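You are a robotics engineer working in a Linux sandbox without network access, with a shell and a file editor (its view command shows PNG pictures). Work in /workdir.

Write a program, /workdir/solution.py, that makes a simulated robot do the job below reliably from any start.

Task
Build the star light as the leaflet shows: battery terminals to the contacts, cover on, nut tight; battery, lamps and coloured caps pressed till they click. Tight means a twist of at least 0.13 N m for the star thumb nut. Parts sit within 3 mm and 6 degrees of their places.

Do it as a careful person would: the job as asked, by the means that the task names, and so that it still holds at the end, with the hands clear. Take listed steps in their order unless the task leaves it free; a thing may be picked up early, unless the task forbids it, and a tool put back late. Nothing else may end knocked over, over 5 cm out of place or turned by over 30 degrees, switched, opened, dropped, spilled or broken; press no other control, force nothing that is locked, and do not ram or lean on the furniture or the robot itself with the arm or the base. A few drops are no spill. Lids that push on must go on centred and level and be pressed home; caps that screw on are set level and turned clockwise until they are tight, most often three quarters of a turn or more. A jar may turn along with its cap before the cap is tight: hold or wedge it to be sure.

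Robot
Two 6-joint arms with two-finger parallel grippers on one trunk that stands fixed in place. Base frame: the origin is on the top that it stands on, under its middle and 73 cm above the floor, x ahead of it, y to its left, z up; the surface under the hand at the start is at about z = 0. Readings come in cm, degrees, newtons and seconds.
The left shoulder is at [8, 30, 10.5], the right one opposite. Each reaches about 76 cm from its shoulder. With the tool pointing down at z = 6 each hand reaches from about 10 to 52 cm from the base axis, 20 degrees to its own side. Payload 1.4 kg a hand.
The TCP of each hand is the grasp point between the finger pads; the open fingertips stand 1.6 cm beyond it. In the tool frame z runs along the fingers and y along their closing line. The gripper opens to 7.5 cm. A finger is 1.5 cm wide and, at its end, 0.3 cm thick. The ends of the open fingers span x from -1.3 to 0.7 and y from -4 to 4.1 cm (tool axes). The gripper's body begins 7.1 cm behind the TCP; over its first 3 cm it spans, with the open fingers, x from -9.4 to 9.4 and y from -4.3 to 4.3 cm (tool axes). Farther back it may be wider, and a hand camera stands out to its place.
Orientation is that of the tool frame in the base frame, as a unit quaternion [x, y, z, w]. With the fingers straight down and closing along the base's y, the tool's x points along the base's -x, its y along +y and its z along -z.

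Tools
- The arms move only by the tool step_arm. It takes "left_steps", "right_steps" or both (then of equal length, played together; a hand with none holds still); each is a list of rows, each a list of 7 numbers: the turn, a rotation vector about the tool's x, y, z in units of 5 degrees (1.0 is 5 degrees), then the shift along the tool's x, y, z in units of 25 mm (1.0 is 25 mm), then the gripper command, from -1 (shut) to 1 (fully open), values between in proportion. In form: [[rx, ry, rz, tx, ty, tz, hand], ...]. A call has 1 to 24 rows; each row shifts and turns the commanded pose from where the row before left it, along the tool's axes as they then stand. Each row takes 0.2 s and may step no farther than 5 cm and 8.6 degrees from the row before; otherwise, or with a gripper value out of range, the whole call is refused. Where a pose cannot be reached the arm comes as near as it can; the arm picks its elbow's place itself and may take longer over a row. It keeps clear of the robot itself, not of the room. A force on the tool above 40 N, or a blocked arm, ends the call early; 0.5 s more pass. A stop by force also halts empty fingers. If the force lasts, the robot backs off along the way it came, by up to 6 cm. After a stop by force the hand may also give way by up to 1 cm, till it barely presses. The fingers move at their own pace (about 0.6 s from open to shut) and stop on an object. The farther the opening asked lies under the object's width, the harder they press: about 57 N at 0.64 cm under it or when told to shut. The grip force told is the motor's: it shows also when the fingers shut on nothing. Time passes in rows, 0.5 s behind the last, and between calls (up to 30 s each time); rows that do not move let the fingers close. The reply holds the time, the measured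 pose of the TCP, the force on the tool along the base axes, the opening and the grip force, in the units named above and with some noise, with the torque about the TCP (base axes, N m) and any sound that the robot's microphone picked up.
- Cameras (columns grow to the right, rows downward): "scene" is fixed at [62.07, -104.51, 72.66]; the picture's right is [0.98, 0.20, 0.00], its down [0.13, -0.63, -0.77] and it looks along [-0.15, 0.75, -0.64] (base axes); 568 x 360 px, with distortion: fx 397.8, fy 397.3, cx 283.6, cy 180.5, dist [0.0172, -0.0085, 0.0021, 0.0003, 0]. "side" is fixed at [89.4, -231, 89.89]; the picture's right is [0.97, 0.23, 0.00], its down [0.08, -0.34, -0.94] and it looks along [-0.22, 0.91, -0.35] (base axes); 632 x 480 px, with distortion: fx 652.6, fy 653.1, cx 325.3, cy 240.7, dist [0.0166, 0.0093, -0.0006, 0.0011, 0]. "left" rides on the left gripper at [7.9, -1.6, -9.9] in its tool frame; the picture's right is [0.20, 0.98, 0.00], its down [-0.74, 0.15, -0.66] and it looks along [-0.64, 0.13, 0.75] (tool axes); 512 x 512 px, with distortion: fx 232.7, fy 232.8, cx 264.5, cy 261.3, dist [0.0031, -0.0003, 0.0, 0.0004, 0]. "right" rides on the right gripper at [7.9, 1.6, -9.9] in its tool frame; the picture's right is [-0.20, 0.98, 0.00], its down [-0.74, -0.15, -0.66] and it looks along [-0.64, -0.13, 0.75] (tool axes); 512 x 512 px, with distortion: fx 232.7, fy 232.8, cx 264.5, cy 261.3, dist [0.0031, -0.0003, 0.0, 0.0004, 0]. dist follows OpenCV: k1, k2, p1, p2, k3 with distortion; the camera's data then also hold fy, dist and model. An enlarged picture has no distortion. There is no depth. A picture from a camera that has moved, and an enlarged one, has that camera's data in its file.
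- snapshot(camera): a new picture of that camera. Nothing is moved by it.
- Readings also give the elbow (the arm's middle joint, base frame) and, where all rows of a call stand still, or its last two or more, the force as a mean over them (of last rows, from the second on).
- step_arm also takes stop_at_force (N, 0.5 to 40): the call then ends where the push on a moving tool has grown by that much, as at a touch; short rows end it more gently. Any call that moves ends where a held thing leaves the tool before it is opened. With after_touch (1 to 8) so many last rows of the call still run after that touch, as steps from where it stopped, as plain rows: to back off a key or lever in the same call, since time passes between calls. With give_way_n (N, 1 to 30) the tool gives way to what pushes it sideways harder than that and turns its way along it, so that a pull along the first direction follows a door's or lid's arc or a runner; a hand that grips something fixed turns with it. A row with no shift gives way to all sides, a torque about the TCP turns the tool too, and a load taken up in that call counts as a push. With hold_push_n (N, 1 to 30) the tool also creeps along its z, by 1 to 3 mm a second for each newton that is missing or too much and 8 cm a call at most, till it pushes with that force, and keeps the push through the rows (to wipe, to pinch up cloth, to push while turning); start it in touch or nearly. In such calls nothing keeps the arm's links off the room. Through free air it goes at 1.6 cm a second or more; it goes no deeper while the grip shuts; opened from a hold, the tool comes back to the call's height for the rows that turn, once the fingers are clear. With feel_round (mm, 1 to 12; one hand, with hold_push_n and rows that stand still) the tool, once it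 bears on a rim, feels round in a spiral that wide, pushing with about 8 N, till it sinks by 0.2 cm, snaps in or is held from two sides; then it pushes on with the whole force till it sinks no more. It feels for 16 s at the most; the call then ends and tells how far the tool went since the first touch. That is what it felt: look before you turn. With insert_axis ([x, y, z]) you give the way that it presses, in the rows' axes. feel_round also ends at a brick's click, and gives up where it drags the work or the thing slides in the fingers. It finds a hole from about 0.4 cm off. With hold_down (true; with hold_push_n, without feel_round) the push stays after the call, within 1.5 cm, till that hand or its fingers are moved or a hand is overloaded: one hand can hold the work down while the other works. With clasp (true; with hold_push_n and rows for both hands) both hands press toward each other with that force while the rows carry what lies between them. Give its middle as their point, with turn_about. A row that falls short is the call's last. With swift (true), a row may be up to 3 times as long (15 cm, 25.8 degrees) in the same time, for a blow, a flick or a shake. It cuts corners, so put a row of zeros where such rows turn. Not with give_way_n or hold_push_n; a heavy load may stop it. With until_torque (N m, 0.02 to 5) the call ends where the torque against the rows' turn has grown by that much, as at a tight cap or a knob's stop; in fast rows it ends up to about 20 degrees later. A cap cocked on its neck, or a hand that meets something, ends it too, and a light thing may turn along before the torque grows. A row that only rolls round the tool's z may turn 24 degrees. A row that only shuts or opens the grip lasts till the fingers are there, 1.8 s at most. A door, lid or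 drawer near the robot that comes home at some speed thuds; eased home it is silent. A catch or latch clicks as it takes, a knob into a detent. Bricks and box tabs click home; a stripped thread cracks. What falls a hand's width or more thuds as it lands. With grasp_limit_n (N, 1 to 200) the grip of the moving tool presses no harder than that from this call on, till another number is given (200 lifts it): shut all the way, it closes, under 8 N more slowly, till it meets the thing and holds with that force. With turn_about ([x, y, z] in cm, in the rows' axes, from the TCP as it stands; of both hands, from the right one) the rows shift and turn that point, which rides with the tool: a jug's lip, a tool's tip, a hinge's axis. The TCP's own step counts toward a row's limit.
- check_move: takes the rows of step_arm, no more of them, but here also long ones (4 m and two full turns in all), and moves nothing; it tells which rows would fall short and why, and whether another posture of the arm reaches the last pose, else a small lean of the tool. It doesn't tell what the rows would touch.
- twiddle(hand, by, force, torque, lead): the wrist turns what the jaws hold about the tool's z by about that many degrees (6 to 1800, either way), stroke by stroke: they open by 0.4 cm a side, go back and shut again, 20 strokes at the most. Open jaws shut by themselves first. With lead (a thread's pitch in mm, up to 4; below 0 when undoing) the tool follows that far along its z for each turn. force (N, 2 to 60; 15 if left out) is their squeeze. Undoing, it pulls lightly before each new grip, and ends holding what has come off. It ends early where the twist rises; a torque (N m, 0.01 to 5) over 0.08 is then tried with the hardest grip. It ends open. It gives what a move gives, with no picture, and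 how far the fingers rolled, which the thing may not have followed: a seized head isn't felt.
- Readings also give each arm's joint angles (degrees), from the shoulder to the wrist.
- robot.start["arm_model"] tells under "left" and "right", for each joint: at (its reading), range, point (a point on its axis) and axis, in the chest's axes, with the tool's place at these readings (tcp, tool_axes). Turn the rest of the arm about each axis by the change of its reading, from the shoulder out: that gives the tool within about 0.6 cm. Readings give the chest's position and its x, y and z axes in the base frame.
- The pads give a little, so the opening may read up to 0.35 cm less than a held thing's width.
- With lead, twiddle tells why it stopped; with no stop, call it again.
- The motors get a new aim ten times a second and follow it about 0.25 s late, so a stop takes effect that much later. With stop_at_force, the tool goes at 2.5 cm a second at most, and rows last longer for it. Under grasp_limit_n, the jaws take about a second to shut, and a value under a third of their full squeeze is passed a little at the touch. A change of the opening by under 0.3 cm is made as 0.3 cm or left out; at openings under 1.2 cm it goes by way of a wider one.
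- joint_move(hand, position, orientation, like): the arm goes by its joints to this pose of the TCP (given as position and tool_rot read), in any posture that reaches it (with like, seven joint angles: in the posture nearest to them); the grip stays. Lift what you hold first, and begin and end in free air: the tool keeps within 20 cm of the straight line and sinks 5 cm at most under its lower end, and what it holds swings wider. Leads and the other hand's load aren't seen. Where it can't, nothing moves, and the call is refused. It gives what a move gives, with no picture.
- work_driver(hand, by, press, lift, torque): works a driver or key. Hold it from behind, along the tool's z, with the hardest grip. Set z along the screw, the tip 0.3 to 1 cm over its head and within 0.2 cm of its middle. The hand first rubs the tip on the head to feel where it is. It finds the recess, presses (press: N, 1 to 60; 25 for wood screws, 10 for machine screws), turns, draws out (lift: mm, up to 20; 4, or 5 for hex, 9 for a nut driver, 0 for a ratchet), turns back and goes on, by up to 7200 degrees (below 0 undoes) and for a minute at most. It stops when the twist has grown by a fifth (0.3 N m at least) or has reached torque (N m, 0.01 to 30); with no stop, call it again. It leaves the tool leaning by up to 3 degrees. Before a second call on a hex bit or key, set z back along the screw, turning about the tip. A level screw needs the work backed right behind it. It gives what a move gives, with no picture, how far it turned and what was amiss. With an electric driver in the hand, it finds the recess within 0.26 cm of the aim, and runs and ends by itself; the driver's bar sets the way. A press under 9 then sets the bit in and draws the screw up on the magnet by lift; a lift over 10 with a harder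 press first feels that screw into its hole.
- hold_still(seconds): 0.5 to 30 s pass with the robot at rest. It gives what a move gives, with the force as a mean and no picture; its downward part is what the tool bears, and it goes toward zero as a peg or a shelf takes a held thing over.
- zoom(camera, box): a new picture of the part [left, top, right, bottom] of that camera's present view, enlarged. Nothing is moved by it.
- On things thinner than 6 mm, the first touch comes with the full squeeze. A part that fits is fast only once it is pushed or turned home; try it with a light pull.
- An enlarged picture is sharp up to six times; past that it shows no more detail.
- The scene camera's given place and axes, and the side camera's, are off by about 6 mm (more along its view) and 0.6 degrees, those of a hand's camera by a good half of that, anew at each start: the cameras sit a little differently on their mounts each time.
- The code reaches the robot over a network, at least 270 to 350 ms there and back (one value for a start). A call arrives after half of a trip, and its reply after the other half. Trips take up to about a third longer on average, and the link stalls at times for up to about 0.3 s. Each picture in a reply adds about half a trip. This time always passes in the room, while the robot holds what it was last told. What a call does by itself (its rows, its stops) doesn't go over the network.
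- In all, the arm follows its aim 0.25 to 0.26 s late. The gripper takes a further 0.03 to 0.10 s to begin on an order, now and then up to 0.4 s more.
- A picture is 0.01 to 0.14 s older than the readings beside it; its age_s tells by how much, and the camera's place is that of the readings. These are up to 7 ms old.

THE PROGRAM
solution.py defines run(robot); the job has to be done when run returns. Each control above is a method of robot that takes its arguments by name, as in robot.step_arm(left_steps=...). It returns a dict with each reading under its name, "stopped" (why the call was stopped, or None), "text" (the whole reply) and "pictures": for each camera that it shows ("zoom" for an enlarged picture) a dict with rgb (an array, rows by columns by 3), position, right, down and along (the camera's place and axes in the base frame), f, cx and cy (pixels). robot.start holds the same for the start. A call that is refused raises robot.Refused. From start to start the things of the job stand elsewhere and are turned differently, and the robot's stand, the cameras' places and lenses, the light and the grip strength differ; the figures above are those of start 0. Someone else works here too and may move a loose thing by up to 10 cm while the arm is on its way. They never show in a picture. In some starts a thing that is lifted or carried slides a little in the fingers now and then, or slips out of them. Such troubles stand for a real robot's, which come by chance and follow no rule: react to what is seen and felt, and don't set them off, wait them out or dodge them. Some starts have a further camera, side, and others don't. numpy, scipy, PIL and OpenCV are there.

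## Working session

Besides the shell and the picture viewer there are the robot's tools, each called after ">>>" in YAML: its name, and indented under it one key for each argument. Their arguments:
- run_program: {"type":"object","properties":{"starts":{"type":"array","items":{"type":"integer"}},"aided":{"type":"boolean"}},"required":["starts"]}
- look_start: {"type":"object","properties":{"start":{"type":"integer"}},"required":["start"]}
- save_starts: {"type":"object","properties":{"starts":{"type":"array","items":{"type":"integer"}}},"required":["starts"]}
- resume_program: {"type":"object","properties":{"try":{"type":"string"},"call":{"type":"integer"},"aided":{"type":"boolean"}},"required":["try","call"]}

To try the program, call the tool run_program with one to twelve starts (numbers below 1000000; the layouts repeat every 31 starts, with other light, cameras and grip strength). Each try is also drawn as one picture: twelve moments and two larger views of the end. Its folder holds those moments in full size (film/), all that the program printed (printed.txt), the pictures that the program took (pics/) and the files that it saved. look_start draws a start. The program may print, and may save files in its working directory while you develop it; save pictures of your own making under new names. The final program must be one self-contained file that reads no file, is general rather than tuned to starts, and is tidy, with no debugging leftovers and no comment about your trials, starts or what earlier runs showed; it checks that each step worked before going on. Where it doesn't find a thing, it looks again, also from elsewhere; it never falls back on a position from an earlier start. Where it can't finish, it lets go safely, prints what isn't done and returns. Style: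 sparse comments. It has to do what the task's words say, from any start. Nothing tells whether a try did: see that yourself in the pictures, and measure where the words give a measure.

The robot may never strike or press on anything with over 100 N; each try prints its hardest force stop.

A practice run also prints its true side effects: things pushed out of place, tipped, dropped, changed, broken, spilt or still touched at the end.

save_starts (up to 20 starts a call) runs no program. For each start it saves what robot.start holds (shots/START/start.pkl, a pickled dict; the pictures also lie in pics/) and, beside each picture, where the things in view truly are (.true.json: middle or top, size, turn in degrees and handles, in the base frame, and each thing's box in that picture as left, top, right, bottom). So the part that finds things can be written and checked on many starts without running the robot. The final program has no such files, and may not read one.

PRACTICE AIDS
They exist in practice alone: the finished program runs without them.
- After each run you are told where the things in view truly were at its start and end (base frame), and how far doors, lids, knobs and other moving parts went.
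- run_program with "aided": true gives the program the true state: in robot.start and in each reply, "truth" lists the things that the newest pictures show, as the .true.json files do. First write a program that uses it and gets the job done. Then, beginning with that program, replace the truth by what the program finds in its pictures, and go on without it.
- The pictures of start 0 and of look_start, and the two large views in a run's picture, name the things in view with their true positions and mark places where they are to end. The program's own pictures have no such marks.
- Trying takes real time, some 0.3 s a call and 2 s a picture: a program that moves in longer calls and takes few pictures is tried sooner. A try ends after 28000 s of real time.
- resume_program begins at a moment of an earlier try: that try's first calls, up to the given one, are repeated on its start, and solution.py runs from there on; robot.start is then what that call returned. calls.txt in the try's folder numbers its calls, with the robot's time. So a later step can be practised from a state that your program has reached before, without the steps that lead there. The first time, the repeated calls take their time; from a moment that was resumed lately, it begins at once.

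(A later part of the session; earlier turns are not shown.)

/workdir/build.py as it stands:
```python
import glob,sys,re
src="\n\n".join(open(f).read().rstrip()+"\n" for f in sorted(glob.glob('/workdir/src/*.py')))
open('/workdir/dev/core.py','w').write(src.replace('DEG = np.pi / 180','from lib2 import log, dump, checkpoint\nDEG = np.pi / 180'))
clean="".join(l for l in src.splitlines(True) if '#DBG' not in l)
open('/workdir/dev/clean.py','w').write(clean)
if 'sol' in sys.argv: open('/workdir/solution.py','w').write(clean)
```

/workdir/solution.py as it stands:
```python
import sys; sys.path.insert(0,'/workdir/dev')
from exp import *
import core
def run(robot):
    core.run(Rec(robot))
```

```bash
cd /workdir && python3 build.py && cat src/c_vision.py | head -290
```

```text
# ------------------------------------------------------------------ vision

OPPONENT = np.array([[0.2, 0.2, 0.2], [0.8, -0.8, 0], [0.5, 0.5, -1]], np.float32)
UNKNOWN = (140, 135, 125)


def camera_pose(picture):
    axes = np.c_[picture["right"], picture["down"], picture["along"]]
    return pose(Rotation.from_matrix(axes).as_matrix(), picture["position"])


class View:
    """An undistorted picture with its camera's pose and the hand that is in its way."""

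    def __init__(self, picture, gain=1.0):
        self.T, self.f, self.hand = camera_pose(picture), float(picture["f"]), []
        self.centre = np.array([picture["cx"], picture["cy"]], float) - 0.5
        self.rgb = (picture["rgb"][..., :3] * gain).astype(np.float32)
        if picture.get("dist") is not None:
            ideal = np.array([[self.f, 0, self.centre[0]], [0, self.f, self.centre[1]], [0, 0, 1]])
            real = ideal * [[1, 1, 1], [1, picture.get("fy", self.f) / self.f, 1], [1, 1, 1]]
            self.rgb = cv2.undistort(self.rgb, real, np.array(picture["dist"], float), None, ideal)
        self.size = np.array(self.rgb.shape[1::-1])

    @cached_property
    def features(self):
        return self.rgb @ OPPONENT.T

    def move(self, T):
        self.T, self.hand = T @ self.T, [body.at(T @ body.T) for body in self.hand]

    def crop(self, point, span, scale):
        """The part round a point, `span` cm wide, at no more than `scale` pixels a cm."""
        shrink, view = min(1.0, scale / abs(self.scale(point))), copy.copy(self)
        half = span * abs(self.scale(point)) / 2
        low, high = (np.clip(self.project(point) + s * half, 0, self.size).astype(int) for s in (-1, 1))
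        if (high - low).min() < 12:
            return None
        vars(view).pop("features", None)
        view.rgb = cv2.resize(self.rgb[low[1]:high[1], low[0]:high[0]], None, fx=shrink, fy=shrink,
                              interpolation=cv2.INTER_AREA)
        view.f, view.centre = self.f * shrink, (self.centre - low + 0.5) * shrink - 0.5
        view.size = np.array(view.rgb.shape[1::-1])
        return view

    def onto(self, pixels, height):
        """Where the rays through some pixels meet a level plane."""
        rays = self.rays(np.atleast_2d(pixels))
        return self.T[:3, 3] + rays * ((height - self.T[2, 3]) / np.minimum(rays[:, 2], -1e-3))[:, None]

    def project(self, points):
        local = apply(inv(self.T), points)
        return local[..., :2] / np.maximum(local[..., 2:], 1e-3) * self.f + self.centre

    def rays(self, pixels):
        return np.c_[(pixels - self.centre) / self.f, np.ones(len(pixels))] @ self.T[:3, :3].T

    def inside(self, pixels, border=3):
        return ((pixels > border) & (pixels < self.size - 1 - border)).all(-1)

    def colours(self, pixels):
        return self.rgb[tuple(np.rint(pixels[:, ::-1]).astype(int).T)]

    def scale(self, point):
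        return self.f / apply(inv(self.T), point)[2]


def tone(rgb):
    """Colour coordinates in which shading counts for little: hue and saturation as a vector, and brightness."""
    rgb = np.asarray(rgb, np.float32) + 4
    total = rgb.sum(-1, keepdims=True)
    return np.concatenate([rgb[..., ::2] / total - 1 / 3, 0.06 * np.log(total)], -1)


def misfit(tones, colour, palest=0.45, deepest=1.6):
    """How far some tones lie from a colour that gloss may pale and shade may deepen."""
    own = tone(colour)
    hue = own[..., :2]
    depth = np.clip((tones[..., :2] * hue).sum(-1) / ((hue * hue).sum(-1) + 1e-6), palest, deepest)
    return np.hypot(norm(tones[..., :2] - depth[..., None] * hue), tones[..., 2] - own[..., 2])


def cast(bodies, origin, rays):
    """For each ray the first solid met (100 * body + solid, or -1), its colour and the depth."""
    depth, owner = np.full(len(rays), np.inf), np.full(len(rays), -1)
    colour = np.tile(np.array(UNKNOWN, float), (len(rays), 1))
    square = (rays * rays).sum(1)
    for b, body in enumerate(bodies):
        o, d = apply(inv(body.T), origin), rays @ body.T[:3, :3]
        for k, solid in enumerate(body.solids):
            m = solid.middle - o
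            near = np.nonzero(m @ m - (d @ m) ** 2 / square < solid.radius ** 2)[0]
            if not len(near):
                continue
            slope = d[near] @ solid.planes[:, :3].T
            t = -(solid.planes[:, :3] @ o + solid.planes[:, 3]) / np.where(np.abs(slope) < 1e-9, 1e-9, slope)
            enter, leave = np.where(slope < 0, t, -np.inf).max(1), np.where(slope >= 0, t, np.inf).min(1)
            hit = (enter < leave) & (enter > 0) & (enter < depth[near])
            at = near[hit]
            depth[at], owner[at] = enter[hit], 100 * b + k
            colour[at] = np.nan if solid.colour is None else solid.colour
    return owner, colour, depth


def outline(body, view, others, step):
    """Visible silhouette points of a body: places, picture normals, expected contrast, origin."""
    eye, ahead = apply(inv(body.T), view.T[:3, 3]), view.T[:3, 2] @ body.T[:3, :3]
    rows = [np.zeros((0, 9))]
    for k, solid in enumerate(body.solids):
        facing = solid.sides @ np.r_[eye, 1]
        ends = solid.ends[(facing[:, 0] * facing[:, 1] < 0) & ((solid.points - eye) @ ahead > 1)[solid.ends].any(1)]
        if not solid.traced or not len(ends):
            continue
        a, b = apply(body.T, solid.points)[ends.T]
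        near, far = ((e - view.T[:3, 3]) @ view.T[:3, 2] for e in (a, b))
        length = np.minimum(norm(b - a) * view.f / np.maximum((near + far) / 2, 10), 2500)
        total = np.r_[0, np.cumsum(length)]
        along = np.arange(step / 2, total[-1], step)
        e = np.searchsorted(total, along) - 1
        t = ((along - total[e]) / length[e])[:, None]
        places = a[e] + t * (b - a)[e]
        out = np.cross(places - view.T[:3, 3], (b - a)[e])
        out *= np.sign((out * (places - apply(body.T, solid.middle))).sum(1))[:, None]
        rows.append(np.c_[places, unit((out @ view.T[:3, :3])[:, :2]), np.full(len(e), k), ends[e], t])
    rows = np.vstack(rows)
    rows = rows[view.inside(view.project(rows[:, :3]))]
    pixels, normals, n = view.project(rows[:, :3]), rows[:, 3:5], len(rows)
    rays = view.rays(np.vstack([pixels - 1.2 * normals, pixels + 1.2 * normals]))
    owner, colour, depth = cast([body] + others + view.hand, view.T[:3, 3], rays)
    contrast = (colour[n:] - colour[:n]) @ OPPONENT.T
    seen = (owner[:n] == rows[:, 5]) & (np.nan_to_num(norm(contrast)) > 10)
    seen &= (owner[n:] < 100) | (depth[n:] > depth[:n] - 1)
    return rows[seen, :3], normals[seen], contrast[seen], rows[seen, 5:]


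def edge_response(view, pixels, normals, contrast, reach, blur):
    """How well the picture shows the expected contrast at each offset along each normal."""
    offsets = np.arange(-reach - 3, reach + 4)[None, :, None]
    strip = 0
    for aside in (-1.2, 0, 1.2):
        at = ((pixels + aside * normals[:, ::-1] * (1, -1))[:, None] + offsets * normals[:, None]).astype(np.float32)
        strip = strip + cv2.remap(view.features, at[..., 0], at[..., 1], cv2.INTER_LINEAR,
                                  borderMode=cv2.BORDER_REPLICATE)
    slope = gaussian_filter1d(strip, blur, axis=1, order=1)[:, 3:-3] * blur
    agreed = np.maximum((slope * unit(contrast)[:, None]).sum(2), 0)
    return agreed ** 3 / (norm(slope) + 1) ** 2 / np.clip(norm(contrast), 20, 60)[:, None]


def nearest_edges(response, reach):
    offsets, rows = np.arange(-reach, reach + 1), np.arange(len(response))
    peak = np.zeros(response.shape, bool)
    peak[:, 1:-1] = (response[:, 1:-1] >= response[:, :-2]) & (response[:, 1:-1] > response[:, 2:])
    merit = peak * np.minimum(response, 0.9) * np.exp(-1.1 * (offsets / reach) ** 2)
    j = np.clip(merit.argmax(1), 1, 2 * reach - 1)
    a, b, c = response[rows, j - 1], response[rows, j], response[rows, j + 1]
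    found = offsets[j] + np.clip(0.5 * (a - c) / np.minimum(a - 2 * b + c, -1e-6), -0.5, 0.5)
    return found, np.where(peak[rows, j] & (b > 0.12), np.minimum(b / 0.45, 1), 0)


def edge_jacobian(view, places, normals, frame):
    local = apply(inv(view.T), places)
    pull = np.c_[normals, -(normals * local[:, :2]).sum(1) / local[:, 2]] * view.f / local[:, 2:]
    pull = pull @ view.T[:3, :3].T @ frame[:3, :3]
    return np.c_[pull, np.cross(apply(inv(frame), places), pull) * DEG]


class Fit:
    """Moves a body until its outline lies on the pictures' edges.

    sigma is the prior spread of the move in `frame`; slack that of each camera's own error.
    Reaches of 10 px and more are searched at random, shorter ones solved by least squares.
    """

    def __init__(self, body, views, others, sigma, frame=None, reaches=(24, 12, 6, 4, 3), slack=0.0, step=5):
        frame = pose(p=body.p) if frame is None else frame
        self.T, self.support, self.count, self.information = body.T, 0.0, 0, np.zeros((6, 6))
        spread = np.r_[sigma, np.repeat([max(slack * abs(v.scale(body.p)), 1e-3) for v in views], 2)]
        x, rng = np.zeros(len(spread)), np.random.default_rng(0)
        for reach in reaches:
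            rows, responses = [], []
            for k, view in enumerate(views):
                places, normals, contrast, _ = outline(body.at(self.T), view, others, step)
                if not len(places):
                    continue
                own = slice(6 + 2 * k, 8 + 2 * k)
                J = np.zeros((len(places), len(x)))
                J[:, :6], J[:, own] = edge_jacobian(view, places, normals, frame @ shift(*x[:3])), normals
                rows.append(J)
                responses.append(edge_response(view, view.project(places) + x[own], normals, contrast, reach,
                                               1 + reach / 24))
            if sum(map(len, rows)) < 8:
                self.support = 0.0
                return
            J, response = np.vstack(rows), np.vstack(responses)
            if reach >= 10:
                x = x + self.search(J, response, reach, x, spread, rng)
            else:
                x = x + self.solve(J, response, reach, x, spread)
            self.T = frame @ twist(x) @ inv(frame) @ body.T
        self.move = x[:6]

    @staticmethod
    def search(J, response, reach, x, spread, rng):
        cover = np.linalg.inv(np.diag(spread ** -2.0) + J.T @ J / len(J) * (2.5 / reach) ** 2)
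        mean, rows = np.zeros(len(x)), np.arange(len(J))
        for blur in np.array([1 / 6, 1 / 9, 1 / 14, 1 / 20]) * reach:
            merit = gaussian_filter1d(np.minimum(response, 0.6), max(blur, 0.8), axis=1) * max(blur, 1)
            merit[:, [0, -1]] = merit.mean()
            trials = mean + rng.standard_normal((700, len(x))) @ np.linalg.cholesky(cover).T
            score = merit[rows, np.clip(np.rint(trials @ J.T).astype(int) + reach, 0, 2 * reach)].mean(1)
            best = trials[np.argsort(0.004 * (((x + trials) / spread) ** 2).sum(1) - score)[:30]]
            mean, cover = best[:8].mean(0), np.cov(best.T) + 0.05 * cover
        return mean

    def solve(self, J, response, reach, x, spread):
        found, strength = nearest_edges(response, reach)
        move, noise = np.zeros(len(x)), 1.5 * max(1.0, len(J) / 150) ** 0.5
        for _ in range(5):
            weight = strength / (1 + ((found - J @ move) / max(1.2, reach / 3)) ** 2) ** 2
            H = J.T @ (J * weight[:, None]) / noise ** 2
            move = np.linalg.solve(H + np.diag(spread ** -2.0), J.T @ (weight * found) / noise ** 2 - x / spread ** 2)
        self.support, self.count, self.information = weight.mean(), len(J), H[:6, :6]
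        return move


def likeness(body, view, others):
    """The share of a body that is in sight, and how well the colours on and round it bear it out."""
    corners = view.project(apply(body.T, body.points))
    low, high = corners.min(0), corners.max(0)
    pixels = low + grid(*[np.linspace(-0.2, 1.2, 30)] * 2).T * (high - low)
    rays, eye = view.rays(pixels), view.T[:3, 3]
    own, colour, depth = cast([body], eye, rays)
    _, behind, other_depth = cast(others + view.hand, eye, rays)
    shown = view.inside(pixels, 1) & ~np.isnan(behind[:, 0])
    on, off = shown & (own >= 0) & (depth < other_depth), shown & (own < 0)
    if on.sum() < 15:
        return 0.0, 0.0
    seen = np.zeros((len(pixels), 3))
    seen[shown] = tone(view.colours(pixels[shown]))
    as_ground = misfit(seen, np.nan_to_num(behind), 0.8, 1.25)
    as_body, as_main = misfit(seen, colour), misfit(seen, np.median(colour[on], axis=0), 0.7)
    agree = np.where(as_body < as_ground, np.exp(-(as_body / 0.08) ** 2), 0)[on].sum()
    spill = ((as_main < 0.6 * as_ground) & (as_main < 0.05))[off].sum()
    expected, found = ((c - c.mean(0)) @ OPPONENT.T * (1, 1, 1.5) for c in (colour[on], view.colours(pixels[on])))
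    pattern = ((expected * found).mean() + 3) / ((expected ** 2).mean() + 3)
    return on.sum() / (own >= 0).sum(), agree / (on.sum() + spill) * np.clip(0.3 + 1.4 * pattern, 0.3, 1)


def mat_colours(view):
    pixels = grid(*(range(8, n - 8, 8) for n in view.size)).T
    colour = cast([KIT] + view.hand, view.T[:3, 3], view.rays(pixels))[1]
    on_mat = (colour == MAT).all(1)
    return view.colours(pixels[on_mat])


def find_kit(view):
    """The kit's pose in the base frame and the fit's support, from one picture of the whole table."""
    xs, ys, around = np.arange(-50.0, 130), np.arange(-90.0, 90), np.arange(-42.0, 43)
    pixels = view.project(np.c_[grid(xs, ys).T, np.full(len(xs) * len(ys), 2.0)]).astype(np.float32)
    pixels = pixels.reshape(len(xs), len(ys), 2)
    weights = np.float32([2, 0.5, 0.5])
    top = cv2.remap(cv2.GaussianBlur(view.features * weights, (0, 0), 1), pixels[..., 0], pixels[..., 1],
                    cv2.INTER_LINEAR, borderMode=cv2.BORDER_REPLICATE)
    plan = np.c_[grid(around, around).T, np.full(len(around) ** 2, -1000.0)]
    drawing = np.nan_to_num(cast([KIT], 1002 * Z, plan)[1], nan=60).astype(np.float32) @ OPPONENT.T * weights
    mask = ((np.abs(plan[:, 0]) < 37) & (np.abs(plan[:, 1]) < 19)).astype(np.float32)
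    shape, middle, guesses = (len(around),) * 2, len(around) // 2, []
    for yaw in range(0, 360, 4):
        turn = cv2.getRotationMatrix2D((middle, middle), yaw, 1)
        match = cv2.matchTemplate(top, cv2.warpAffine(drawing.reshape(shape + (3,)), turn, shape),
                                  cv2.TM_CCOEFF_NORMED, mask=cv2.warpAffine(mask.reshape(shape), turn, shape))
        match = np.where(np.abs(match) < 1, match, 0)
        i, j = np.unravel_index(match.argmax(), match.shape)
        guesses.append((match[i, j], pose(rot(Z, yaw), (xs[i + middle], ys[j + middle], 0))))
    guesses.sort(key=lambda guess: -guess[0])
    fits = [Fit(KIT.at(T), [view], [], [2, 2, 0.3, 0.3, 0.3, 4], reaches=(12, 6, 4, 3), step=3)
            for _, T in guesses[:10]]
    best = max(fits, key=lambda fit: fit.support)
    return best.T, best.support
```

>>> run_program:
  starts: [1,2,10,14]

```text
start 1: the program ran to its end; ended at 2071 s after 1340 calls; force stops 0; side effects: none; picture: runs/023_start1/film.png
truly, at the start (base frame, cm): star battery cover middle [25.5, 4.0, 2.1], turned 128.0 degrees; block battery middle [15.8, -4.7, 1.8], turned -141.0 degrees; star thumb nut middle [18.0, -13.3, 1.6], turned 26.0 degrees; push-in lamp middle [20.5, -1.1, 1.7], turned -64.0 degrees; red lamp cap middle [50.7, -41.9, 2.8], turned -103.0 degrees; push-in lamp middle [35.2, -0.6, 1.7], turned -36.0 degrees; green lamp cap middle [52.9, -34.4, 2.8], turned 146.0 degrees; push-in lamp middle [20.0, -6.5, 1.7], turned -16.0 degrees; yellow lamp cap middle [59.0, -29.5, 2.8], turned -13.0 degrees; push-in lamp middle [32.8, 18.8, 0.8], turned 74.0 degrees; blue lamp cap middle [55.6, -47.4, 2.8], turned -100.0 degrees; push-in lamp middle [26.7, 10.2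, 1.7], turned -99.0 degrees; pink lamp cap middle [68.9, -36.5, 2.8], turned 176.0 degrees; kraft party bag middle [45.8, 23.3, 6.5]; star light case middle [43.6, -17.2, 3.3], turned -45.0 degrees; star light kit board middle [43.3, -17.5, 1.1], turned -45.0 degrees
truly, at the end (base frame, cm): star battery cover middle [42.6, -18.5, 3.6], turned -45.0 degrees; block battery middle [42.0, -17.8, 3.4], turned -44.0 degrees; star thumb nut middle [44.6, -20.4, 5.5], turned 100.0 degrees; push-in lamp middle [22.3, -2.8, 1.7], turned 65.0 degrees; red lamp cap middle [50.7, -41.9, 2.8], turned -103.0 degrees; push-in lamp middle [38.6, -10.6, 4.2], turned 150.0 degrees; green lamp cap middle [52.9, -34.4, 2.8], turned 146.0 degrees; push-in lamp middle [34.0, -19.9, 4.2], turned 122.0 degrees; yellow lamp cap middle [59.1, -29.5, 2.8], turned -13.0 degrees; push-in lamp middle [32.8, 18.8, 0.8], turned 74.0 degrees; blue lamp cap middle [55.7, -47.5, 2.8], turned -100.0 degrees; push-in lamp middle [41.3, -27.1, 4.2], turned -106.0 degrees; pink lamp cap middle [68.9, -36.5, 2.8], turned 176.0 degrees; star light case middle [43.7, -17.3, 3.3], turned -45.0 degrees; star light kit board middle [43.4, -17.5, 1.1], turned -45.0 degrees; favour box middle [10.5, 58.2, 3.3], turned 50.0 degrees
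trouble: the battery did not go in
trouble: the battery did not go in
trouble: the battery is not home
trouble: the battery is not home
Stopped: the lamp could not be brought to its place.
Not fitted: lamp, lamp, red cap, green cap, yellow cap, blue cap, pink cap.

start 2: the program ran to its end; ended at 1231 s after 713 calls; force stops 0; side effects: none; picture: runs/023_start2/film.png
truly, at the start (base frame, cm): star battery cover middle [18.6, 3.2, 2.1], turned -34.0 degrees; block battery middle [26.7, -5.3, 1.8], turned -32.0 degrees; star thumb nut middle [32.0, -2.5, 1.6], turned 29.0 degrees; push-in lamp middle [24.0, 9.8, 1.7], turned -137.0 degrees; red lamp cap middle [68.1, -49.6, 1.9], turned -13.0 degrees; push-in lamp middle [14.5, -6.5, 1.7], turned -98.0 degrees; green lamp cap middle [73.9, -33.6, 2.8], turned -52.0 degrees; push-in lamp middle [31.3, 5.3, 1.7], turned -7.0 degrees; yellow lamp cap middle [65.8, -29.6, 2.8], turned -68.0 degrees; push-in lamp middle [29.3, 15.5, 1.7], turned -147.0 degrees; blue lamp cap middle [54.8, -49.4, 2.8], turned 169.0 degrees; push-in lamp middle [37.9, 14.3, 0.8], turned -130.0 degrees; pink lamp cap middle [66.8, -21.9, 2.8], turned -133.0 degrees; kraft party bag middle [45.9, 20.3, 6.0]; star light case middle [43.6, -17.2, 3.3], turned -45.0 degrees; star light kit board middle [43.3, -17.5, 1.1], turned -45.0 degrees
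truly, at the end (base frame, cm): star battery cover middle [42.8, -18.1, 3.6], turned -44.0 degrees; block battery middle [42.2, -17.5, 3.4], turned -44.0 degrees; star thumb nut middle [44.9, -20.1, 5.5], turned -161.0 degrees; push-in lamp middle [34.2, -19.6, 4.2], turned 138.0 degrees; red lamp cap middle [49.0, -11.8, 4.8], turned -114.0 degrees; push-in lamp middle [38.7, -10.3, 4.2], turned 144.0 degrees; green lamp cap middle [50.8, -22.0, 4.8], turned 156.0 degrees; push-in lamp middle [50.8, -22.0, 4.2], turned -120.0 degrees; yellow lamp cap middle [41.6, -26.8, 4.8], turned 174.0 degrees; push-in lamp middle [49.0, -11.8, 4.2], turned -162.0 degrees; blue lamp cap middle [34.2, -19.6, 4.8], turned 178.0 degrees; push-in lamp middle [41.6, -26.8, 4.2], turned 41.0 degrees; pink lamp cap middle [38.7, -10.3, 4.8], turned 63.0 degrees; star light case middle [43.9, -17.0, 3.3], turned -44.0 degrees; star light kit board middle [43.4, -17.4, 1.1], turned -45.0 degrees; favour box middle [10.5, 58.3, 3.3], turned 50.0 degrees
The star light is built.

start 10: the program ran to its end; ended at 1976 s after 1297 calls; force stops 0; side effects: none; picture: runs/023_start10/film.png
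truly, at the start (base frame, cm): star battery cover middle [26.4, 1.6, 2.1], turned -45.0 degrees; block battery middle [15.3, 2.3, 1.8], turned -38.0 degrees; star thumb nut middle [20.6, -0.1, 1.6], turned -41.0 degrees; push-in lamp middle [29.9, 6.6, 1.7], turned -13.0 degrees; red lamp cap middle [69.3, -35.6, 2.8], turned -90.0 degrees; push-in lamp middle [21.3, 11.8, 0.8], turned 159.0 degrees; green lamp cap middle [61.2, -29.9, 2.8], turned -109.0 degrees; push-in lamp middle [20.3, -18.3, 1.0], turned -164.0 degrees; yellow lamp cap middle [62.0, -40.7, 2.8], turned -50.0 degrees; push-in lamp middle [14.5, -4.6, 1.7], turned -113.0 degrees; blue lamp cap middle [53.1, -35.3, 2.8], turned -78.0 degrees; push-in lamp middle [18.9, -13.0, 1.7], turned 34.0 degrees; pink lamp cap middle [56.9, -43.5, 2.8], turned -60.0 degrees; kraft party bag middle [45.5, 22.9, 6.5]; star light case middle [43.6, -17.2, 3.3], turned -45.0 degrees; star light kit board middle [43.3, -17.5, 1.1], turned -45.0 degrees
truly, at the end (base frame, cm): star battery cover middle [42.7, -18.1, 3.6], turned -44.0 degrees; block battery middle [42.1, -17.5, 3.4], turned -44.0 degrees; star thumb nut middle [44.8, -20.0, 5.5], turned 103.0 degrees; push-in lamp middle [48.9, -11.8, 4.2], turned 180.0 degrees; red lamp cap middle [69.4, -35.6, 2.8], turned -90.0 degrees; push-in lamp middle [34.1, -19.6, 4.2], turned -96.0 degrees; green lamp cap middle [61.2, -29.9, 2.8], turned -109.0 degrees; push-in lamp middle [19.8, -9.9, 1.7], turned 105.0 degrees; yellow lamp cap middle [62.0, -40.7, 2.8], turned -50.0 degrees; push-in lamp middle [38.7, -10.3, 4.2], turned 153.0 degrees; blue lamp cap middle [53.1, -35.3, 2.8], turned -78.0 degrees; push-in lamp middle [41.5, -26.8, 4.2],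 turned -107.0 degrees; pink lamp cap middle [56.9, -43.5, 2.8], turned -60.0 degrees; star light case middle [43.8, -17.0, 3.3], turned -44.0 degrees; star light kit board middle [43.4, -17.5, 1.1], turned -45.0 degrees; favour box middle [10.5, 58.1, 3.3], turned 50.0 degrees
truly, parts that move: car drawer slides from 0 (shut) to 375 (open) mm: 0 at the start, 0 to 0 on the way, 0 at the end
Stopped: the lamp could not be brought to its place.
Not fitted: lamp, red cap, green cap, yellow cap, blue cap, pink cap.

start 14: the program ran to its end; ended at 1676 s after 897 calls; force stops 4, the hardest at 40 N; side effects: none; picture: runs/023_start14/film.png
truly, at the start (base frame, cm): star battery cover middle [19.9, 1.7, 2.1], turned -39.0 degrees; block battery middle [18.1, -11.0, 1.8], turned 114.0 degrees; star thumb nut middle [26.0, 4.0, 1.6], turned 88.0 degrees; push-in lamp middle [28.8, -1.9, 1.7], turned -71.0 degrees; red lamp cap middle [50.1, -46.0, 2.8], turned 138.0 degrees; push-in lamp middle [34.1, 16.2, 0.8], turned 9.0 degrees; green lamp cap middle [78.9, -42.9, 1.9], turned 68.0 degrees; push-in lamp middle [38.0, 7.4, 1.7], turned -142.0 degrees; yellow lamp cap middle [58.1, -43.5, 2.8], turned -141.0 degrees; push-in lamp middle [10.4, -2.7, 1.7], turned -64.0 degrees; blue lamp cap middle [69.1, -27.5, 2.8], turned 54.0 degrees; push-in lamp middle [60.5, -26.8, 1.7], turned -98.0 degrees; pink lamp cap middle [60.2, -57.6, 1.9], turned -2.0 degrees; kraft party bag middle [45.7, 23.1, 6.5]; favour jar lid middle [57.6, 8.1, 8.1], turned 135.0 degrees; favour jar middle [57.6, 8.1, 4.3], turned 135.0 degrees
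truly, at the end (base frame, cm): star battery cover middle [42.6, -18.0, 3.6], turned -47.0 degrees; block battery middle [42.0, -17.4, 3.4], turned -45.0 degrees; star thumb nut middle [44.6, -20.0, 5.5], turned -120.0 degrees; push-in lamp middle [50.4, -22.1, 4.2], turned -92.0 degrees; red lamp cap middle [48.9, -11.9, 4.8], turned 143.0 degrees; push-in lamp middle [48.9, -11.9, 4.2], turned -122.0 degrees; green lamp cap middle [82.3, -44.8, 1.9], turned 78.0 degrees; push-in lamp middle [41.2, -26.7, 4.2], turned -89.0 degrees; yellow lamp cap middle [41.2, -26.7, 4.8], turned 174.0 degrees; push-in lamp middle [33.9, -19.4, 4.2], turned 79.0 degrees; blue lamp cap middle [33.9, -19.4, 4.8], turned 14.0 degrees; push-in lamp middle [38.7, -10.2, 4.2], turned 168.0 degrees; pink lamp cap middle [38.7, -10.2, 4.8], turned -156.0 degrees; star light case middle [43.7, -17.0, 3.3], turned -45.0 degrees; star light kit board middle [43.4, -17.5, 1.1], turned -45.0 degrees; favour box middle [10.5, 58.2, 3.3], turned 50.0 degrees
trouble: the lamp did not go in
trouble: stopped on the way: stopped in row 4 (right hand): the force on the tool passed its limit at 40 N (the readings are from after the stop); the commanded pose is now the measured one
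trouble: the blue cap did not go in
trouble: the green cap was not gripped
trouble: the green cap was not gripped
trouble: no grip on the green cap
trouble: no grip on the green cap
trouble: no grip on the green cap
trouble: no grip on the green cap
trouble: no grip on the green cap
trouble: no grip on the green cap
trouble: the green cap was not gripped
trouble: no grip on the green cap
trouble: no grip on the green cap
trouble: no grip on the green cap
trouble: no grip on the green cap
trouble: no grip on the green cap
Stopped: no grip on the green cap.
Not fitted: green cap.
```

```bash
cd /workdir; ./L 023_start1 | grep -v "lower\|  dip \|CHECKP" | head -230
```

```text
[37 73s] CHOOSE battery [3.74]
[40 81s] cand lamp [-28.22 -15.61 1.67] lamp 0.35 3
[41 81s] confirm battery 0.68 0.68 [-0.23 -0.09 -0.01 0.39 -0.21 0.03] [-28.4 -9.15 1.72] [0. 0. 1.]
[41 81s] plan battery 3.5 open 4.15 width 2.55 True tool z [ 0.02 -0.01 -1. ] y [-0.99 0.11 -0.02] [-0.27 0.12 0.04 1.2 0.41 0.1 ]
[45 92s] at grip [ 0.04 0.04 -0.02] [ 0.23 -0.07 -0.26] [ 0.2 -0.5 1.4]
[46 93s] closed 2.52 2.55 32.5 [ 0.07 0.12 -0.04]
[47 95s] bring battery [2.98] [-0. 0. -1.]
[50 100s] in hand battery 0.63 0.56 [-0.07 -0.03 0.1 0.34 0.51 0.15] at [ 0.01 -0.03 1.5 ] 2.52
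[52 100s] sight 0.73 875 [ 0.14 -0. -0.17 -0.27 0.24 -0.14]
[54 104s] dip [-0.03 -0.06 0. ] 0.14
[55 105s] dip [-0.02 -0.04 0. ] 0.13
[56 106s] dip [ 0.04 0.08 -0. ] 0.22
[57 107s] dip [-0.05 0.07 -0. ] 0.22
[58 108s] dip [ 0.05 0.01 -0. ] 0.16
[59 110s] dip [ 0.03 -0.02 0. ] 0.14
[60 111s] dipped [ 0.02 -0.03 0.45] 0.52 [-3.8 -1.7 2.6]
[61 113s] sunk [ 0.04 -0.06 0.38] 0.45 [-4.9 -0.8 2.7]
[62 115s] press 10 [-0.72 -0.05 5.03] [-4.1 -0.1 8.2] 2.52
[63 117s] press 17 [-0.74 -0.07 4.95] [-3.8 0.7 16.3] 2.52
[64 119s] press 24 [-0.78 -0.14 4.75] [-2.1 2.6 24.1] 2.52
[65 121s] press 30 [-0.84 -0.29 4.27] [-2. 2.8 29.5] 2.52
[66 123s] press 30 [-0.83 -0.27 4.15] [-6. 2.6 27.9] 2.56
[67 124s] TROUBLE the battery did not go in
[69 128s] bring battery [2.95] [-0.01 -0. -1. ]
[72 130s] in hand battery 0.61 0.5 [-0.07 -0.02 0.03 0.17 -0.25 0.43] at [-0.06 -0.06 1.49] 2.56
[74 130s] sight 0.7 907 [ 0.12 0.03 -0.13 -0.23 0.21 -0.05]
[76 134s] dip [ 0.03 -0.08 0. ] 0.34
[77 135s] dip [ 0.05 0.05 -0. ] 0.27
[78 136s] dip [0.05 0.05 0. ] 0.26
[79 138s] dip [0.01 0.08 0. ] 0.26
[80 139s] dip [-0.04 -0.03 -0. ] 0.15
[81 140s] dip [ 0.04 -0.06 0. ] 0.16
[83 143s] dipped [-0.09 0.02 0.38] 0.42 [0.3 0.2 1.5]
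[84 145s] sunk [-0.01 -0.09 0.25] 0.36 [-1.1 0.4 4.1]
[85 147s] press 10 [-0.73 -0.15 4.91] [-1.5 -0.3 8.9] 2.56
[86 149s] press 17 [-0.74 -0.15 4.83] [-4.1 -0.2 14.4] 2.56
[87 151s] press 24 [-0.8 -0.26 4.67] [-1.9 1.9 24.3] 2.56
[88 153s] press 30 [-0.83 -0.42 4.16] [-2.3 2.9 31.2] 2.56
[89 155s] press 30 [-0.82 -0.42 4.15] [-2.9 3.7 31.1] 2.56
[90 156s] TROUBLE the battery did not go in
[92 159s] bring battery [3.15] [-0.01 -0. -1. ]
[95 162s] in hand battery 0.61 0.54 [-0.01 -0.02 0.02 0.23 -0.37 0.18] at [-0.08 -0.08 1.5 ] 2.56
[97 162s] sight 0.68 897 [ 0.24 0. -0.16 -0.2 0.15 -0.15]
[99 166s] dip [ 0.05 -0.07 0. ] 0.26
[100 167s] dip [-0.04 0.12 0. ] 0.26
[101 168s] dip [-0.04 -0.03 -0. ] 0.09
[102 169s] dip [ 0.01 -0.03 -0. ] 0.09
[103 171s] dipped [0.01 0.1 0.28] 0.3 [-6.1 -1.7 0.7]
[104 173s] sunk [0.02 0.09 0.22] 0.25 [-5.3 0. 1.2]
[105 175s] press 10 [-0.53 0.05 4.87] [-5. 0.3 5.8] 2.54
[106 177s] press 17 [-0.55 -0. 4.79] [-3.3 1.6 15.2] 2.54
[107 179s] press 24 [-0.59 -0.11 4.64] [-2.4 2.8 23.4] 2.54
[108 181s] press 30 [-0.62 -0.21 4.18] [-2.3 3.2 27.7] 2.54
[109 183s] press 30 [-0.61 -0.22 4.15] [-2.9 3.6 29.3] 2.54
[114 188s] sight 0.65 1021 [ 0.22 -0.07 -0.09 -0.09 0.05 -0.22]
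[114 188s] sits battery 0.71 0.6 [-0.07 0. -0.06 1.16 -0.13 0.8 ]
[114 188s] TROUBLE the battery is not home
[119 194s] sight 0.65 964 [ 0.09 0.05 -0.14 -0.33 0.17 -0.03]
[119 194s] sits battery 0.76 0.67 [ 0.08 -0.15 0.31 -5.07 -0.37 0.74]
[122 200s] press 10 [-0.74 0.09 5.6 ] [-3.8 0.2 8.8] 0.0
[123 202s] press 17 [-0.75 0.06 5.53] [-4.2 1.2 15.3] 0.0
[124 204s] press 24 [-0.81 -0.08 5.3 ] [-3.5 3.6 23.8] 0.0
[125 206s] press 30 [-0.83 -0.15 4.85] [-2.9 3.9 30.5] 0.0
[126 208s] press 30 [-0.82 -0.16 4.84] [-4.8 4.7 30.1] 0.0
[127 209s] pressed [ 0.16 0.06 -0.21]
[131 212s] sight 0.67 963 [ 0.22 -0.03 -0.08 -0.38 0.07 -0.2 ]
[131 212s] sits battery 0.63 0.46 [-0.09 0.11 -0.15 6.28 -0.79 -0.53]
[131 212s] TROUBLE the battery is not home
[136 218s] sight 0.66 991 [ 0.24 -0.01 -0.17 -0.27 0.15 -0.33]
[136 218s] sits battery 0.69 0.55 [-0.09 0.1 -0.15 1.96 -0.19 0.04]
[139 224s] SOUND heard snap
[139 224s] press 10 [-0.63 -0.09 5.29] [-3.6 1. 9.8] 0.0
[140 225s] pressed [ 0.06 -0.1 -0.29]
[144 228s] sight 0.69 1003 [ 0.2 -0.03 -0.08 -0.29 0.08 -0.24]
[144 228s] sits battery 0.78 0.72 [ 0.02 -0.01 -0.05 0.31 -1.5 -0.44]
[144 228s] CHOOSE cover [1.02]
[147 231s] confirm cover 0.85 0.85 [-0.1 -0.15 -0.02 -0.5 0.1 -0.37] [-27.53 3.84 2. ] [-0. -0.02 1. ]
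[147 231s] plan cover 0.5 open 5.6 width 4.0 True tool z [ 0. 0.01 -1. ] y [-0.14 -0.99 -0.01] [ 0.09 -0.18 0.06 0.04 0.03 0.1 ]
[151 238s] at grip [-0.07 0.09 0.05] [-0.49 -0.42 0.2 ] [0. 0. 1.2]
[152 240s] closed 3.93 4.0 22.0 [-0.1 0.09 -0.11]
[153 242s] bring cover [0.32] [ 0.01 -0. -1. ]
[157 250s] in hand cover 0.7 0.62 [-0.01 -0.01 0.14 -0.23 -0.75 0.22] at [ 0.02 -0.01 1.3 ] 3.93
[159 250s] sight 0.71 599 [ 0.26 0.13 -0.07 -0.14 -0.08 -0.16]
[162 255s] dip [ 0.07 -0.04 0. ] 0.48
[163 256s] dip [ 0.02 0.02 -0. ] 0.46
[164 258s] sink 0.6 [-0.09 0.01 0.74] 0.76 [-0.6 -0.4 0.6]
[165 259s] dipped [-0.03 -0.06 0.37] 0.47 [-1.2 0.1 3.6]
[166 261s] sunk [-0.01 -0.08 0.34] 0.48 [-2.6 -0.9 5.3]
[167 264s] STOP step_arm stopped in row 3 (right hand): it sank and bears again, or is held from two sides; the commanded pose is now the measured one
[167 264s] felt [-0.15 -0.02 -0.19] -0.07 [4.6 0.3 4.4]
[171 268s] sight 0.72 653 [ 0.14 0.09 -0.05 -0.26 0.09 -0.05]
[171 268s] sits cover 0.89 0.86 [ 0.03 -0.05 -0.1 0.31 -1.16 -0.45]
[171 268s] CHOOSE nut [0.78]
[174 273s] confirm lamp 0.39 0.4 [-0.09 0.14 0.08 0.51 -0.06 0. ] [-17.55 7.42 1.76] [-1. -0. 0.]
[175 273s] cand lamp [-21.52 -20.8 1.67] lamp 0.12 4
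[176 273s] confirm nut 0.63 0.62 [ 0.01 0.09 -0.04 -0.56 0.14 -0.28] [-20.79 -13.63 1.54] [-0. -0. 1.]
[176 273s] plan nut 0.7 open 3.96 width 2.36 True tool z [-0.01 -0.01 -1. ] y [-0.99 0.17 0. ] [-0.11 0. 0.05 -0.27 0.93 0.03]
[180 283s] at grip [-0.08 0.03 -0.01] [ 0.2 -0.44 -0.28] [ 0.8 -0.5 1.2]
[181 285s] closed 2.27 2.36 21.5 [ 0. 0.1 -0.1]
[182 286s] bring nut [0.57 3.61] [-0.01 0. -1. ]
[185 291s] in hand nut 0.34 0.53 [-0.06 0. 0. 0.02 -0.05 -0.01] at [0.05 0. 1.02] 2.27
[185 291s] or 0.37 0.53 [-0.05 -0.02 -0.02 11.23 -5.14 10.74]
[187 291s] sight 0.73 804 [ 0.12 0.04 -0.17 -0.16 0.2 -0.12]
[189 295s] dip [-0.08 -0.02 -0. ] 0.32
[190 296s] dip [ 0.09 0.09 -0. ] 0.35
[191 297s] dip [-0.04 -0.01 0. ] 0.2
[192 299s] dipped [-0.1 -0.04 0.91] 1.03 [-4.2 -1.3 4.6]
[193 301s] sunk [-0.05 -0.06 0.91] 1.03 [-4.2 -1.4 4.5]
[194 309s] STOP step_arm stopped in row 3 (right hand): it sank and bears again, or is held from two sides; the commanded pose is now the measured one
[194 309s] felt [0.16 0.07 0.33] 0.39 [-0.3 0.8 2.4]
[197 318s] stroke [-0.11 0.05 -0.12] [-0.05 0. 0.05] 2.18 95.18184235962077
[202 328s] sight 0.77 837 [ 0.12 0.09 -0.08 -0.07 0.04 0.09]
[203 330s] regrip [ 0.11 -0.19 -0. ]
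[207 340s] stroke [-0.22 0.08 -0.07] [-0.04 -0.18 0.08] 2.31 94.2269410156812
[212 349s] sight 0.76 833 [ 0.13 0.07 -0.07 -0.07 0.01 0.08]
[213 351s] regrip [ 0.11 0.01 -0.02]
[217 363s] stroke [-0.14 0.05 -0.08] [-0.19 -0.06 0.08] 2.18 94.91417676738129
[222 372s] sight 0.76 841 [ 0.12 0.09 -0.08 -0.1 -0.01 0.04]
[223 374s] regrip [0.14 0.02 0. ]
[227 385s] stroke [-0.2 0.08 -0.08] [-0.13 -0.01 0.03] 2.31 94.77835904872406
[232 394s] sight 0.78 845 [ 0.11 0.07 -0.08 -0.07 0.02 0.04]
[233 396s] regrip [ 0.05 0.03 -0.05]
[237 407s] stroke [-0.15 0.07 -0.09] [-0.09 -0.2 0.06] 2.18 94.55980741850308
[242 417s] sight 0.74 827 [ 0.08 0.06 -0.1 -0.11 -0.01 0.04]
[243 419s] regrip [ 0.15 0.16 -0.1 ]
[247 431s] stroke [-0.06 0.01 -0.12] [-0.1 -0.09 0.08] 2.31 94.98216037238319
[252 441s] sight 0.75 836 [ 0.11 0.09 -0.08 -0.07 -0.01 0.07]
[253 443s] regrip [ 0.12 0.04 -0.18]
[257 454s] stroke [-0.06 -0.03 -0.12] [-0.12 -0.15 0.05] 2.18 94.44728788410085
[262 464s] sight 0.75 834 [ 0.12 0.11 -0.11 -0.09 -0.01 0.17]
[263 466s] regrip [-0.02 0.03 -0.13]
[267 477s] stroke [ 0.02 -0.06 -0.11] [-0.09 -0.13 0.08] 2.31 95.39350810313607
[272 486s] sight 0.75 841 [ 0.11 0.13 -0.07 -0.02 0.01 0.18]
[273 488s] regrip [ 0.09 0.07 -0.04]
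[277 500s] stroke [ 0.08 -0.09 -0.08] [-0.2 0. 0.01] 2.14 94.72273955932958
[282 509s] sight 0.75 834 [ 0.11 0.11 -0.08 -0.07 0.06 0.21]
[283 511s] regrip [ 0.13 0.32 -0.11]
[287 522s] stroke [ 0.07 -0.13 -0.1 ] [ 0.03 -0.11 0.03] 2.31 94.85208342951452
[292 531s] sight 0.75 832 [ 0.1 0.13 -0.07 -0.04 0.11 0.2 ]
[293 533s] regrip [0.06 0.18 0. ]
[296 542s] STOP step_arm stopped in row 19 (right hand): the torque grew by the amount asked; the commanded pose is now the measured one
[296 542s] stroke [0.13 0.05 0. ] [-0.08 0.01 -0.28] 2.16 23.534244306266263
[297 543s] twist [-0.14 0. 0.12] 2.16 23.427290313075677
[298 545s] twist [ 0.05 -0.01 0.3 ] 2.16 24.97075548486012
[302 549s] sight 0.79 615 [ 0.27 0.05 -0.1 -0.25 0.03 -0.15]
[302 549s] sits nut 0.49 0.66 [-0. 0. 0. 0.05 -0.06 -0.28]
[302 549s] CHOOSE lamp [ 3.03 2.14 6.9 12.19 6.77]
[305 556s] confirm lamp 0.56 0.55 [ 0.09 -0.01 0.08 -0.73 0.11 0.01] [-24. -7.67 1.6 ] [-1. -0. 0.]
[305 556s] plan lamp 1.4 open 3.17 width 1.57 True tool z [-0.4 0.59 -0.7 ] y [-0.83 -0.56 -0. ] [ 0.09 0.01 -0.08 -0.3 -0.5 -0.3 ]
[309 564s] at grip [0.05 0.03 0.04] [ 0.16 -0.47 -0.69] [-0.7 0. 1.6]
[310 566s] closed 1.43 1.57 21.4 [-0.05 0.02 0.07]
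[311 568s] bring lamp [ inf 12.03 inf inf 2.18 4.28 0.37 3.37 0.83 3.39] [ 0.7 0.01 -0.71]
[314 573s] in hand lamp 0.46 0.34 [0.1 0.07 0.02 0.02 0.19 0.01] at [0.08 0.07 1.32] 1.43
[314 573s] or 0.56 0.46 [ 0.2 -0.01 0.17 4.35 6.86 0.97]
[316 573s] sight 0.86 712 [ 0.2 0.08 -0.16 -0.22 -0.02 -0.02]
[318 577s] dip [ 0.03 -0.08 -0. ] 0.34
[319 578s] dip [-0.02 -0.01 -0. ] 0.32
[320 580s] dipped [ 0.25 -0.02 1.14] 1.29 [-2.5 0.9 5.5]
[321 582s] sunk [ 0.41 -0.01 1.16] 1.34 [-2. 1. 6.6]
[322 586s] STOP step_arm stopped in row 3 (right hand): it sank and bears again, or is held from two sides; the commanded pose is now the measured one
[322 586s] felt [0.35 0.01 0.4 ] 0.42 [-2.8 1.4 0.8]
[327 593s] sight 0.81 859 [ 0.31 0.15 -0.13 0.02 -0.02 0.14]
[327 593s] sits lamp 0.67 0.78 [-0. -0. 0.18 1.15 -0.32 -0.3 ]
[331 600s] at grip [0.05 0.06 0.09] [-0.43 0.71 -0.22] [-0.9 -0.4 2.1]
[332 601s] closed 1.43 1.57 31.9 [ 0.02 0.1 -0.1 ]
[333 603s] press 10 [-4.83 -6.98 5.33] [-3. -0.4 8.6] 1.43
[334 605s] SOUND heard snap
[334 605s] press 17 [-4.83 -7. 5.17] [ 3.3 1.6 16.7] 1.43
[339 610s] sight 0.81 899 [ 0.32 0.06 -0.05 0. -0.15 0.06]
[339 610s] sits lamp 0.7 0.71 [-0. -0.04 0.12 1.23 -0.35 0.31]
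[339 610s] CHOOSE lamp [ 2.9 6.7 11.97 6.59]
[342 616s] confirm lamp 0.58 0.58 [ 0.16 -0.16 0.1 -0.7 -0.09 -0.02] [-31.24 8.91 1.54] [-1. -0. -0.01]
[342 616s] plan lamp 3.2 open 2.57 width 1.57 True tool z [ 0.6 0.49 -0.64] y [-0.63 0.78 -0. ] [ 0.07 0.15 -0.28 -0.59 0.11 -0.49]
[346 624s] at grip [-0.05 0.01 -0.01] [ 0.16 -0.64 0.39] [ 0.2 -0.8 1.7]
[347 626s] closed 1.43 1.57 21.2 [0.12 0.12 0.01]
[348 627s] bring lamp [2.47 4.62 7.34 9.44 0.42 3.42 0.44 3.44] [-0.39 0.48 -0.78]
[351 634s] in hand lamp 0.62 0.52 [ 0.09 0.02 -0. 0.01 -0.26 -0. ] at [0.13 0.02 1.35] 1.43
[353 634s] sight 0.78 780 [ 0.29 0.07 -0.13 -0.37 0.36 0.46]
[355 638s] dip [-0.08 0. 0. ] 0.41
[356 639s] dip [ 0. 0.03 -0. ] 0.26
[357 641s] sink 0.6 [-0.01 0.01 0.69] 0.71 [-1.7 1.3 0.7]
[358 642s] dipped [ 0.02 -0. 0.39] 0.46 [-0.6 0.3 2.6]
[359 644s] sunk [-0.13 0.24 0.3 ] 0.5 [-1.8 -2.5 7.4]
[364 651s] sight 0.64 744 [ 0.25 0.18 -0.18 -0.19 0.08 0.47]
[364 651s] sits lamp 0.67 0.71 [-0.01 -0.02 0.2 0.61 -1.97 0.02]
[368 657s] at grip [0.02 0.02 0. ] [-0.01 0.27 0.09] [ 0.2 -0.4 1.6]
[369 659s] closed 1.43 1.57 29.2 [-0.05 0.08 -0.19]
[370 661s] SOUND heard snap
[370 661s] press 10 [ 5.45 -6.84 5.09] [ 1.9 -0.9 8.2] 1.43
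[375 666s] sight 0.74 735 [ 0.29 0.12 -0.09 -0.08 0.07 0.27]
[375 666s] sits lamp 0.66 0.73 [-0.04 -0. 0.1 0.53 -2.23 0.07]
[375 666s] CHOOSE lamp [ 7.02 12.31 6.89]
[378 671s] confirm lamp 0.42 0.41 [ 0. -0.11 -0.05 -0.49 -0.28 0.02] [-17.44 7.39 1.67] [-1. -0. 0.01]
[378 671s] plan lamp 6.6 open 3.17 width 1.57 False tool z [-0.04 0.27 -0.96] y [-0.99 -0.13 0. ] [ 0.06 -0.12 -0. -0.07 -0.64 -0.25]
[382 679s] at grip [-0. -0.04 0.03] [ 0.09 -0.96 -0.06] [-0.3 -0.6 2.2]
[383 681s] closed 1.41 1.57 22.2 [-0.02 0.25 -0.02]
[384 683s] set down lamp 4.9 [-19. -5. 1.68] [-1. 0. 0.] [-0.26 -0.09 -0.96] [-1. -0. -0.]
[389 693s] CHOOSE lamp [ 7.39 12.18 3.58]
[393 701s] confirm lamp 0.59 0.56 [ 0.19 0.01 0.36 -0.95 0.21 0.01] [-19.33 -5.13 1.5 ] [-1. 0. -0.]
[393 701s] plan lamp 2.6 open 3.17 width 1.57 True tool z [ 0.67 0.25 -0.7 ] y [-0.36 0.93 -0. ] [ 0.32 -0.02 -0.3 -0.61 -0.67 -0.6 ]
[397 709s] at grip [-0.01 0.03 -0.01] [-0.02 -0.33 1.2 ] [-0.6 -0.8 1.7]
[398 711s] closed 1.41 1.57 22.5 [ 0.02 0.12 -0.07]
[399 712s] bring lamp [3.83 5.98 inf inf 1.34 3.6 ] [ 0.7 -0.01 -0.71]
[402 720s] in hand lamp 0.48 0.35 [-0.01 0. 0.01 0.01 -0.15 -0. ] at [-0.09 0. 1.33] 1.41
[402 720s] or 0.5 0.36 [ 0.06 0.13 0.2 -18.9 7.39 2.58]
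[404 720s] sight 0.83 753 [ 0.12 0.03 -0.17 -0.4 0.02 0.57]
[406 724s] dip [ 0.02 -0.03 -0. ] 0.4
[407 725s] dipped [0.13 0.02 0.89] 1.0 [0.5 0.3 4.2]
[408 727s] sunk [0.24 0.07 0.12] 0.31 [-0.8 1.4 7. ]
[413 733s] sight 0.82 579 [ 0.38 -0.01 -0.14 -0.11 0.11 0.1 ]
[413 733s] sits lamp 0.71 0.75 [ 0. -0.03 0.21 1.08 1.36 0.1 ]
[417 739s] at grip [-0.01 0.05 0.12] [ 0.58 -0.66 0.34] [1.8 1.6 0.8]
[418 741s] closed 1.41 1.57 33.0 [-0.05 0.18 -0.02]
[419 743s] SOUND heard snap
[419 743s] press 10 [-7.96 2.8 5.29] [-0.7 -0.5 7.9] 1.41
[424 748s] sight 0.79 542 [ 0.36 -0.03 -0.08 0.01 -0.09 0.2 ]
[424 748s] sits lamp 0.65 0.64 [ 0.03 -0.03 0.13 1.1 1.56 0.1 ]
[424 748s] CHOOSE lamp [ 7.08 11.91]
[427 752s] confirm lamp 0.33 0.34 [-0. 0.08 0.23 -0.01 0.03 -0. ] [-27.48 -3.19 1.68] [-1. -0. -0.01]
[427 752s] plan lamp 6.6 open 3.17 width 1.57 False tool z [-0. -0.01 -1. ] y [-0.93 0.36 -0. ] [-0.25 0.08 -0. -0. 0.18 0.1 ]
[433 762s] at grip [ 0.03 -0.24 0.08] [-0.16 0.14 0.99] [1.7 2.5 0.8]
[434 764s] closed 1.43 1.57 21.9 [ 0.03 -0.09 0.05]
[435 766s] set down lamp 6.1 [-25. -3. 1.68] [-1. 0. 0.] [-0. -0.01 -1. ] [-1. -0. 0.]
[440 776s] CHOOSE lamp [ 6.58 12.35]
[443 778s] confirm lamp 0.54 0.54 [-0. -0.09 0.09 -0.61 -0.24 -0.01] [-25.12 -2.95 1.69] [-1. -0. 0.]
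[443 778s] plan lamp 6.7 open 3.17 width 1.57 False tool z [-0.01 -0. -1. ] y [ 0.36 -0.93 -0. ] [-0.07 -0.09 -0.01 -0.01 -0.67 -0.92]
[447 786s] at grip [-0.03 0.04 0.07] [-0.11 0.46 0.33] [ 0.5 -0.3 2.3]
[448 788s] closed 1.41 1.57 22.0 [ 0.02 0.1 -0.01]
[449 790s] set down lamp 6.0 [-25. -3. 1.68] [-1. 0. 0.] [ 0.01 -0. -1. ] [-1. -0. 0.]
[454 796s] CHOOSE lamp [ 6.58 12.35]
```

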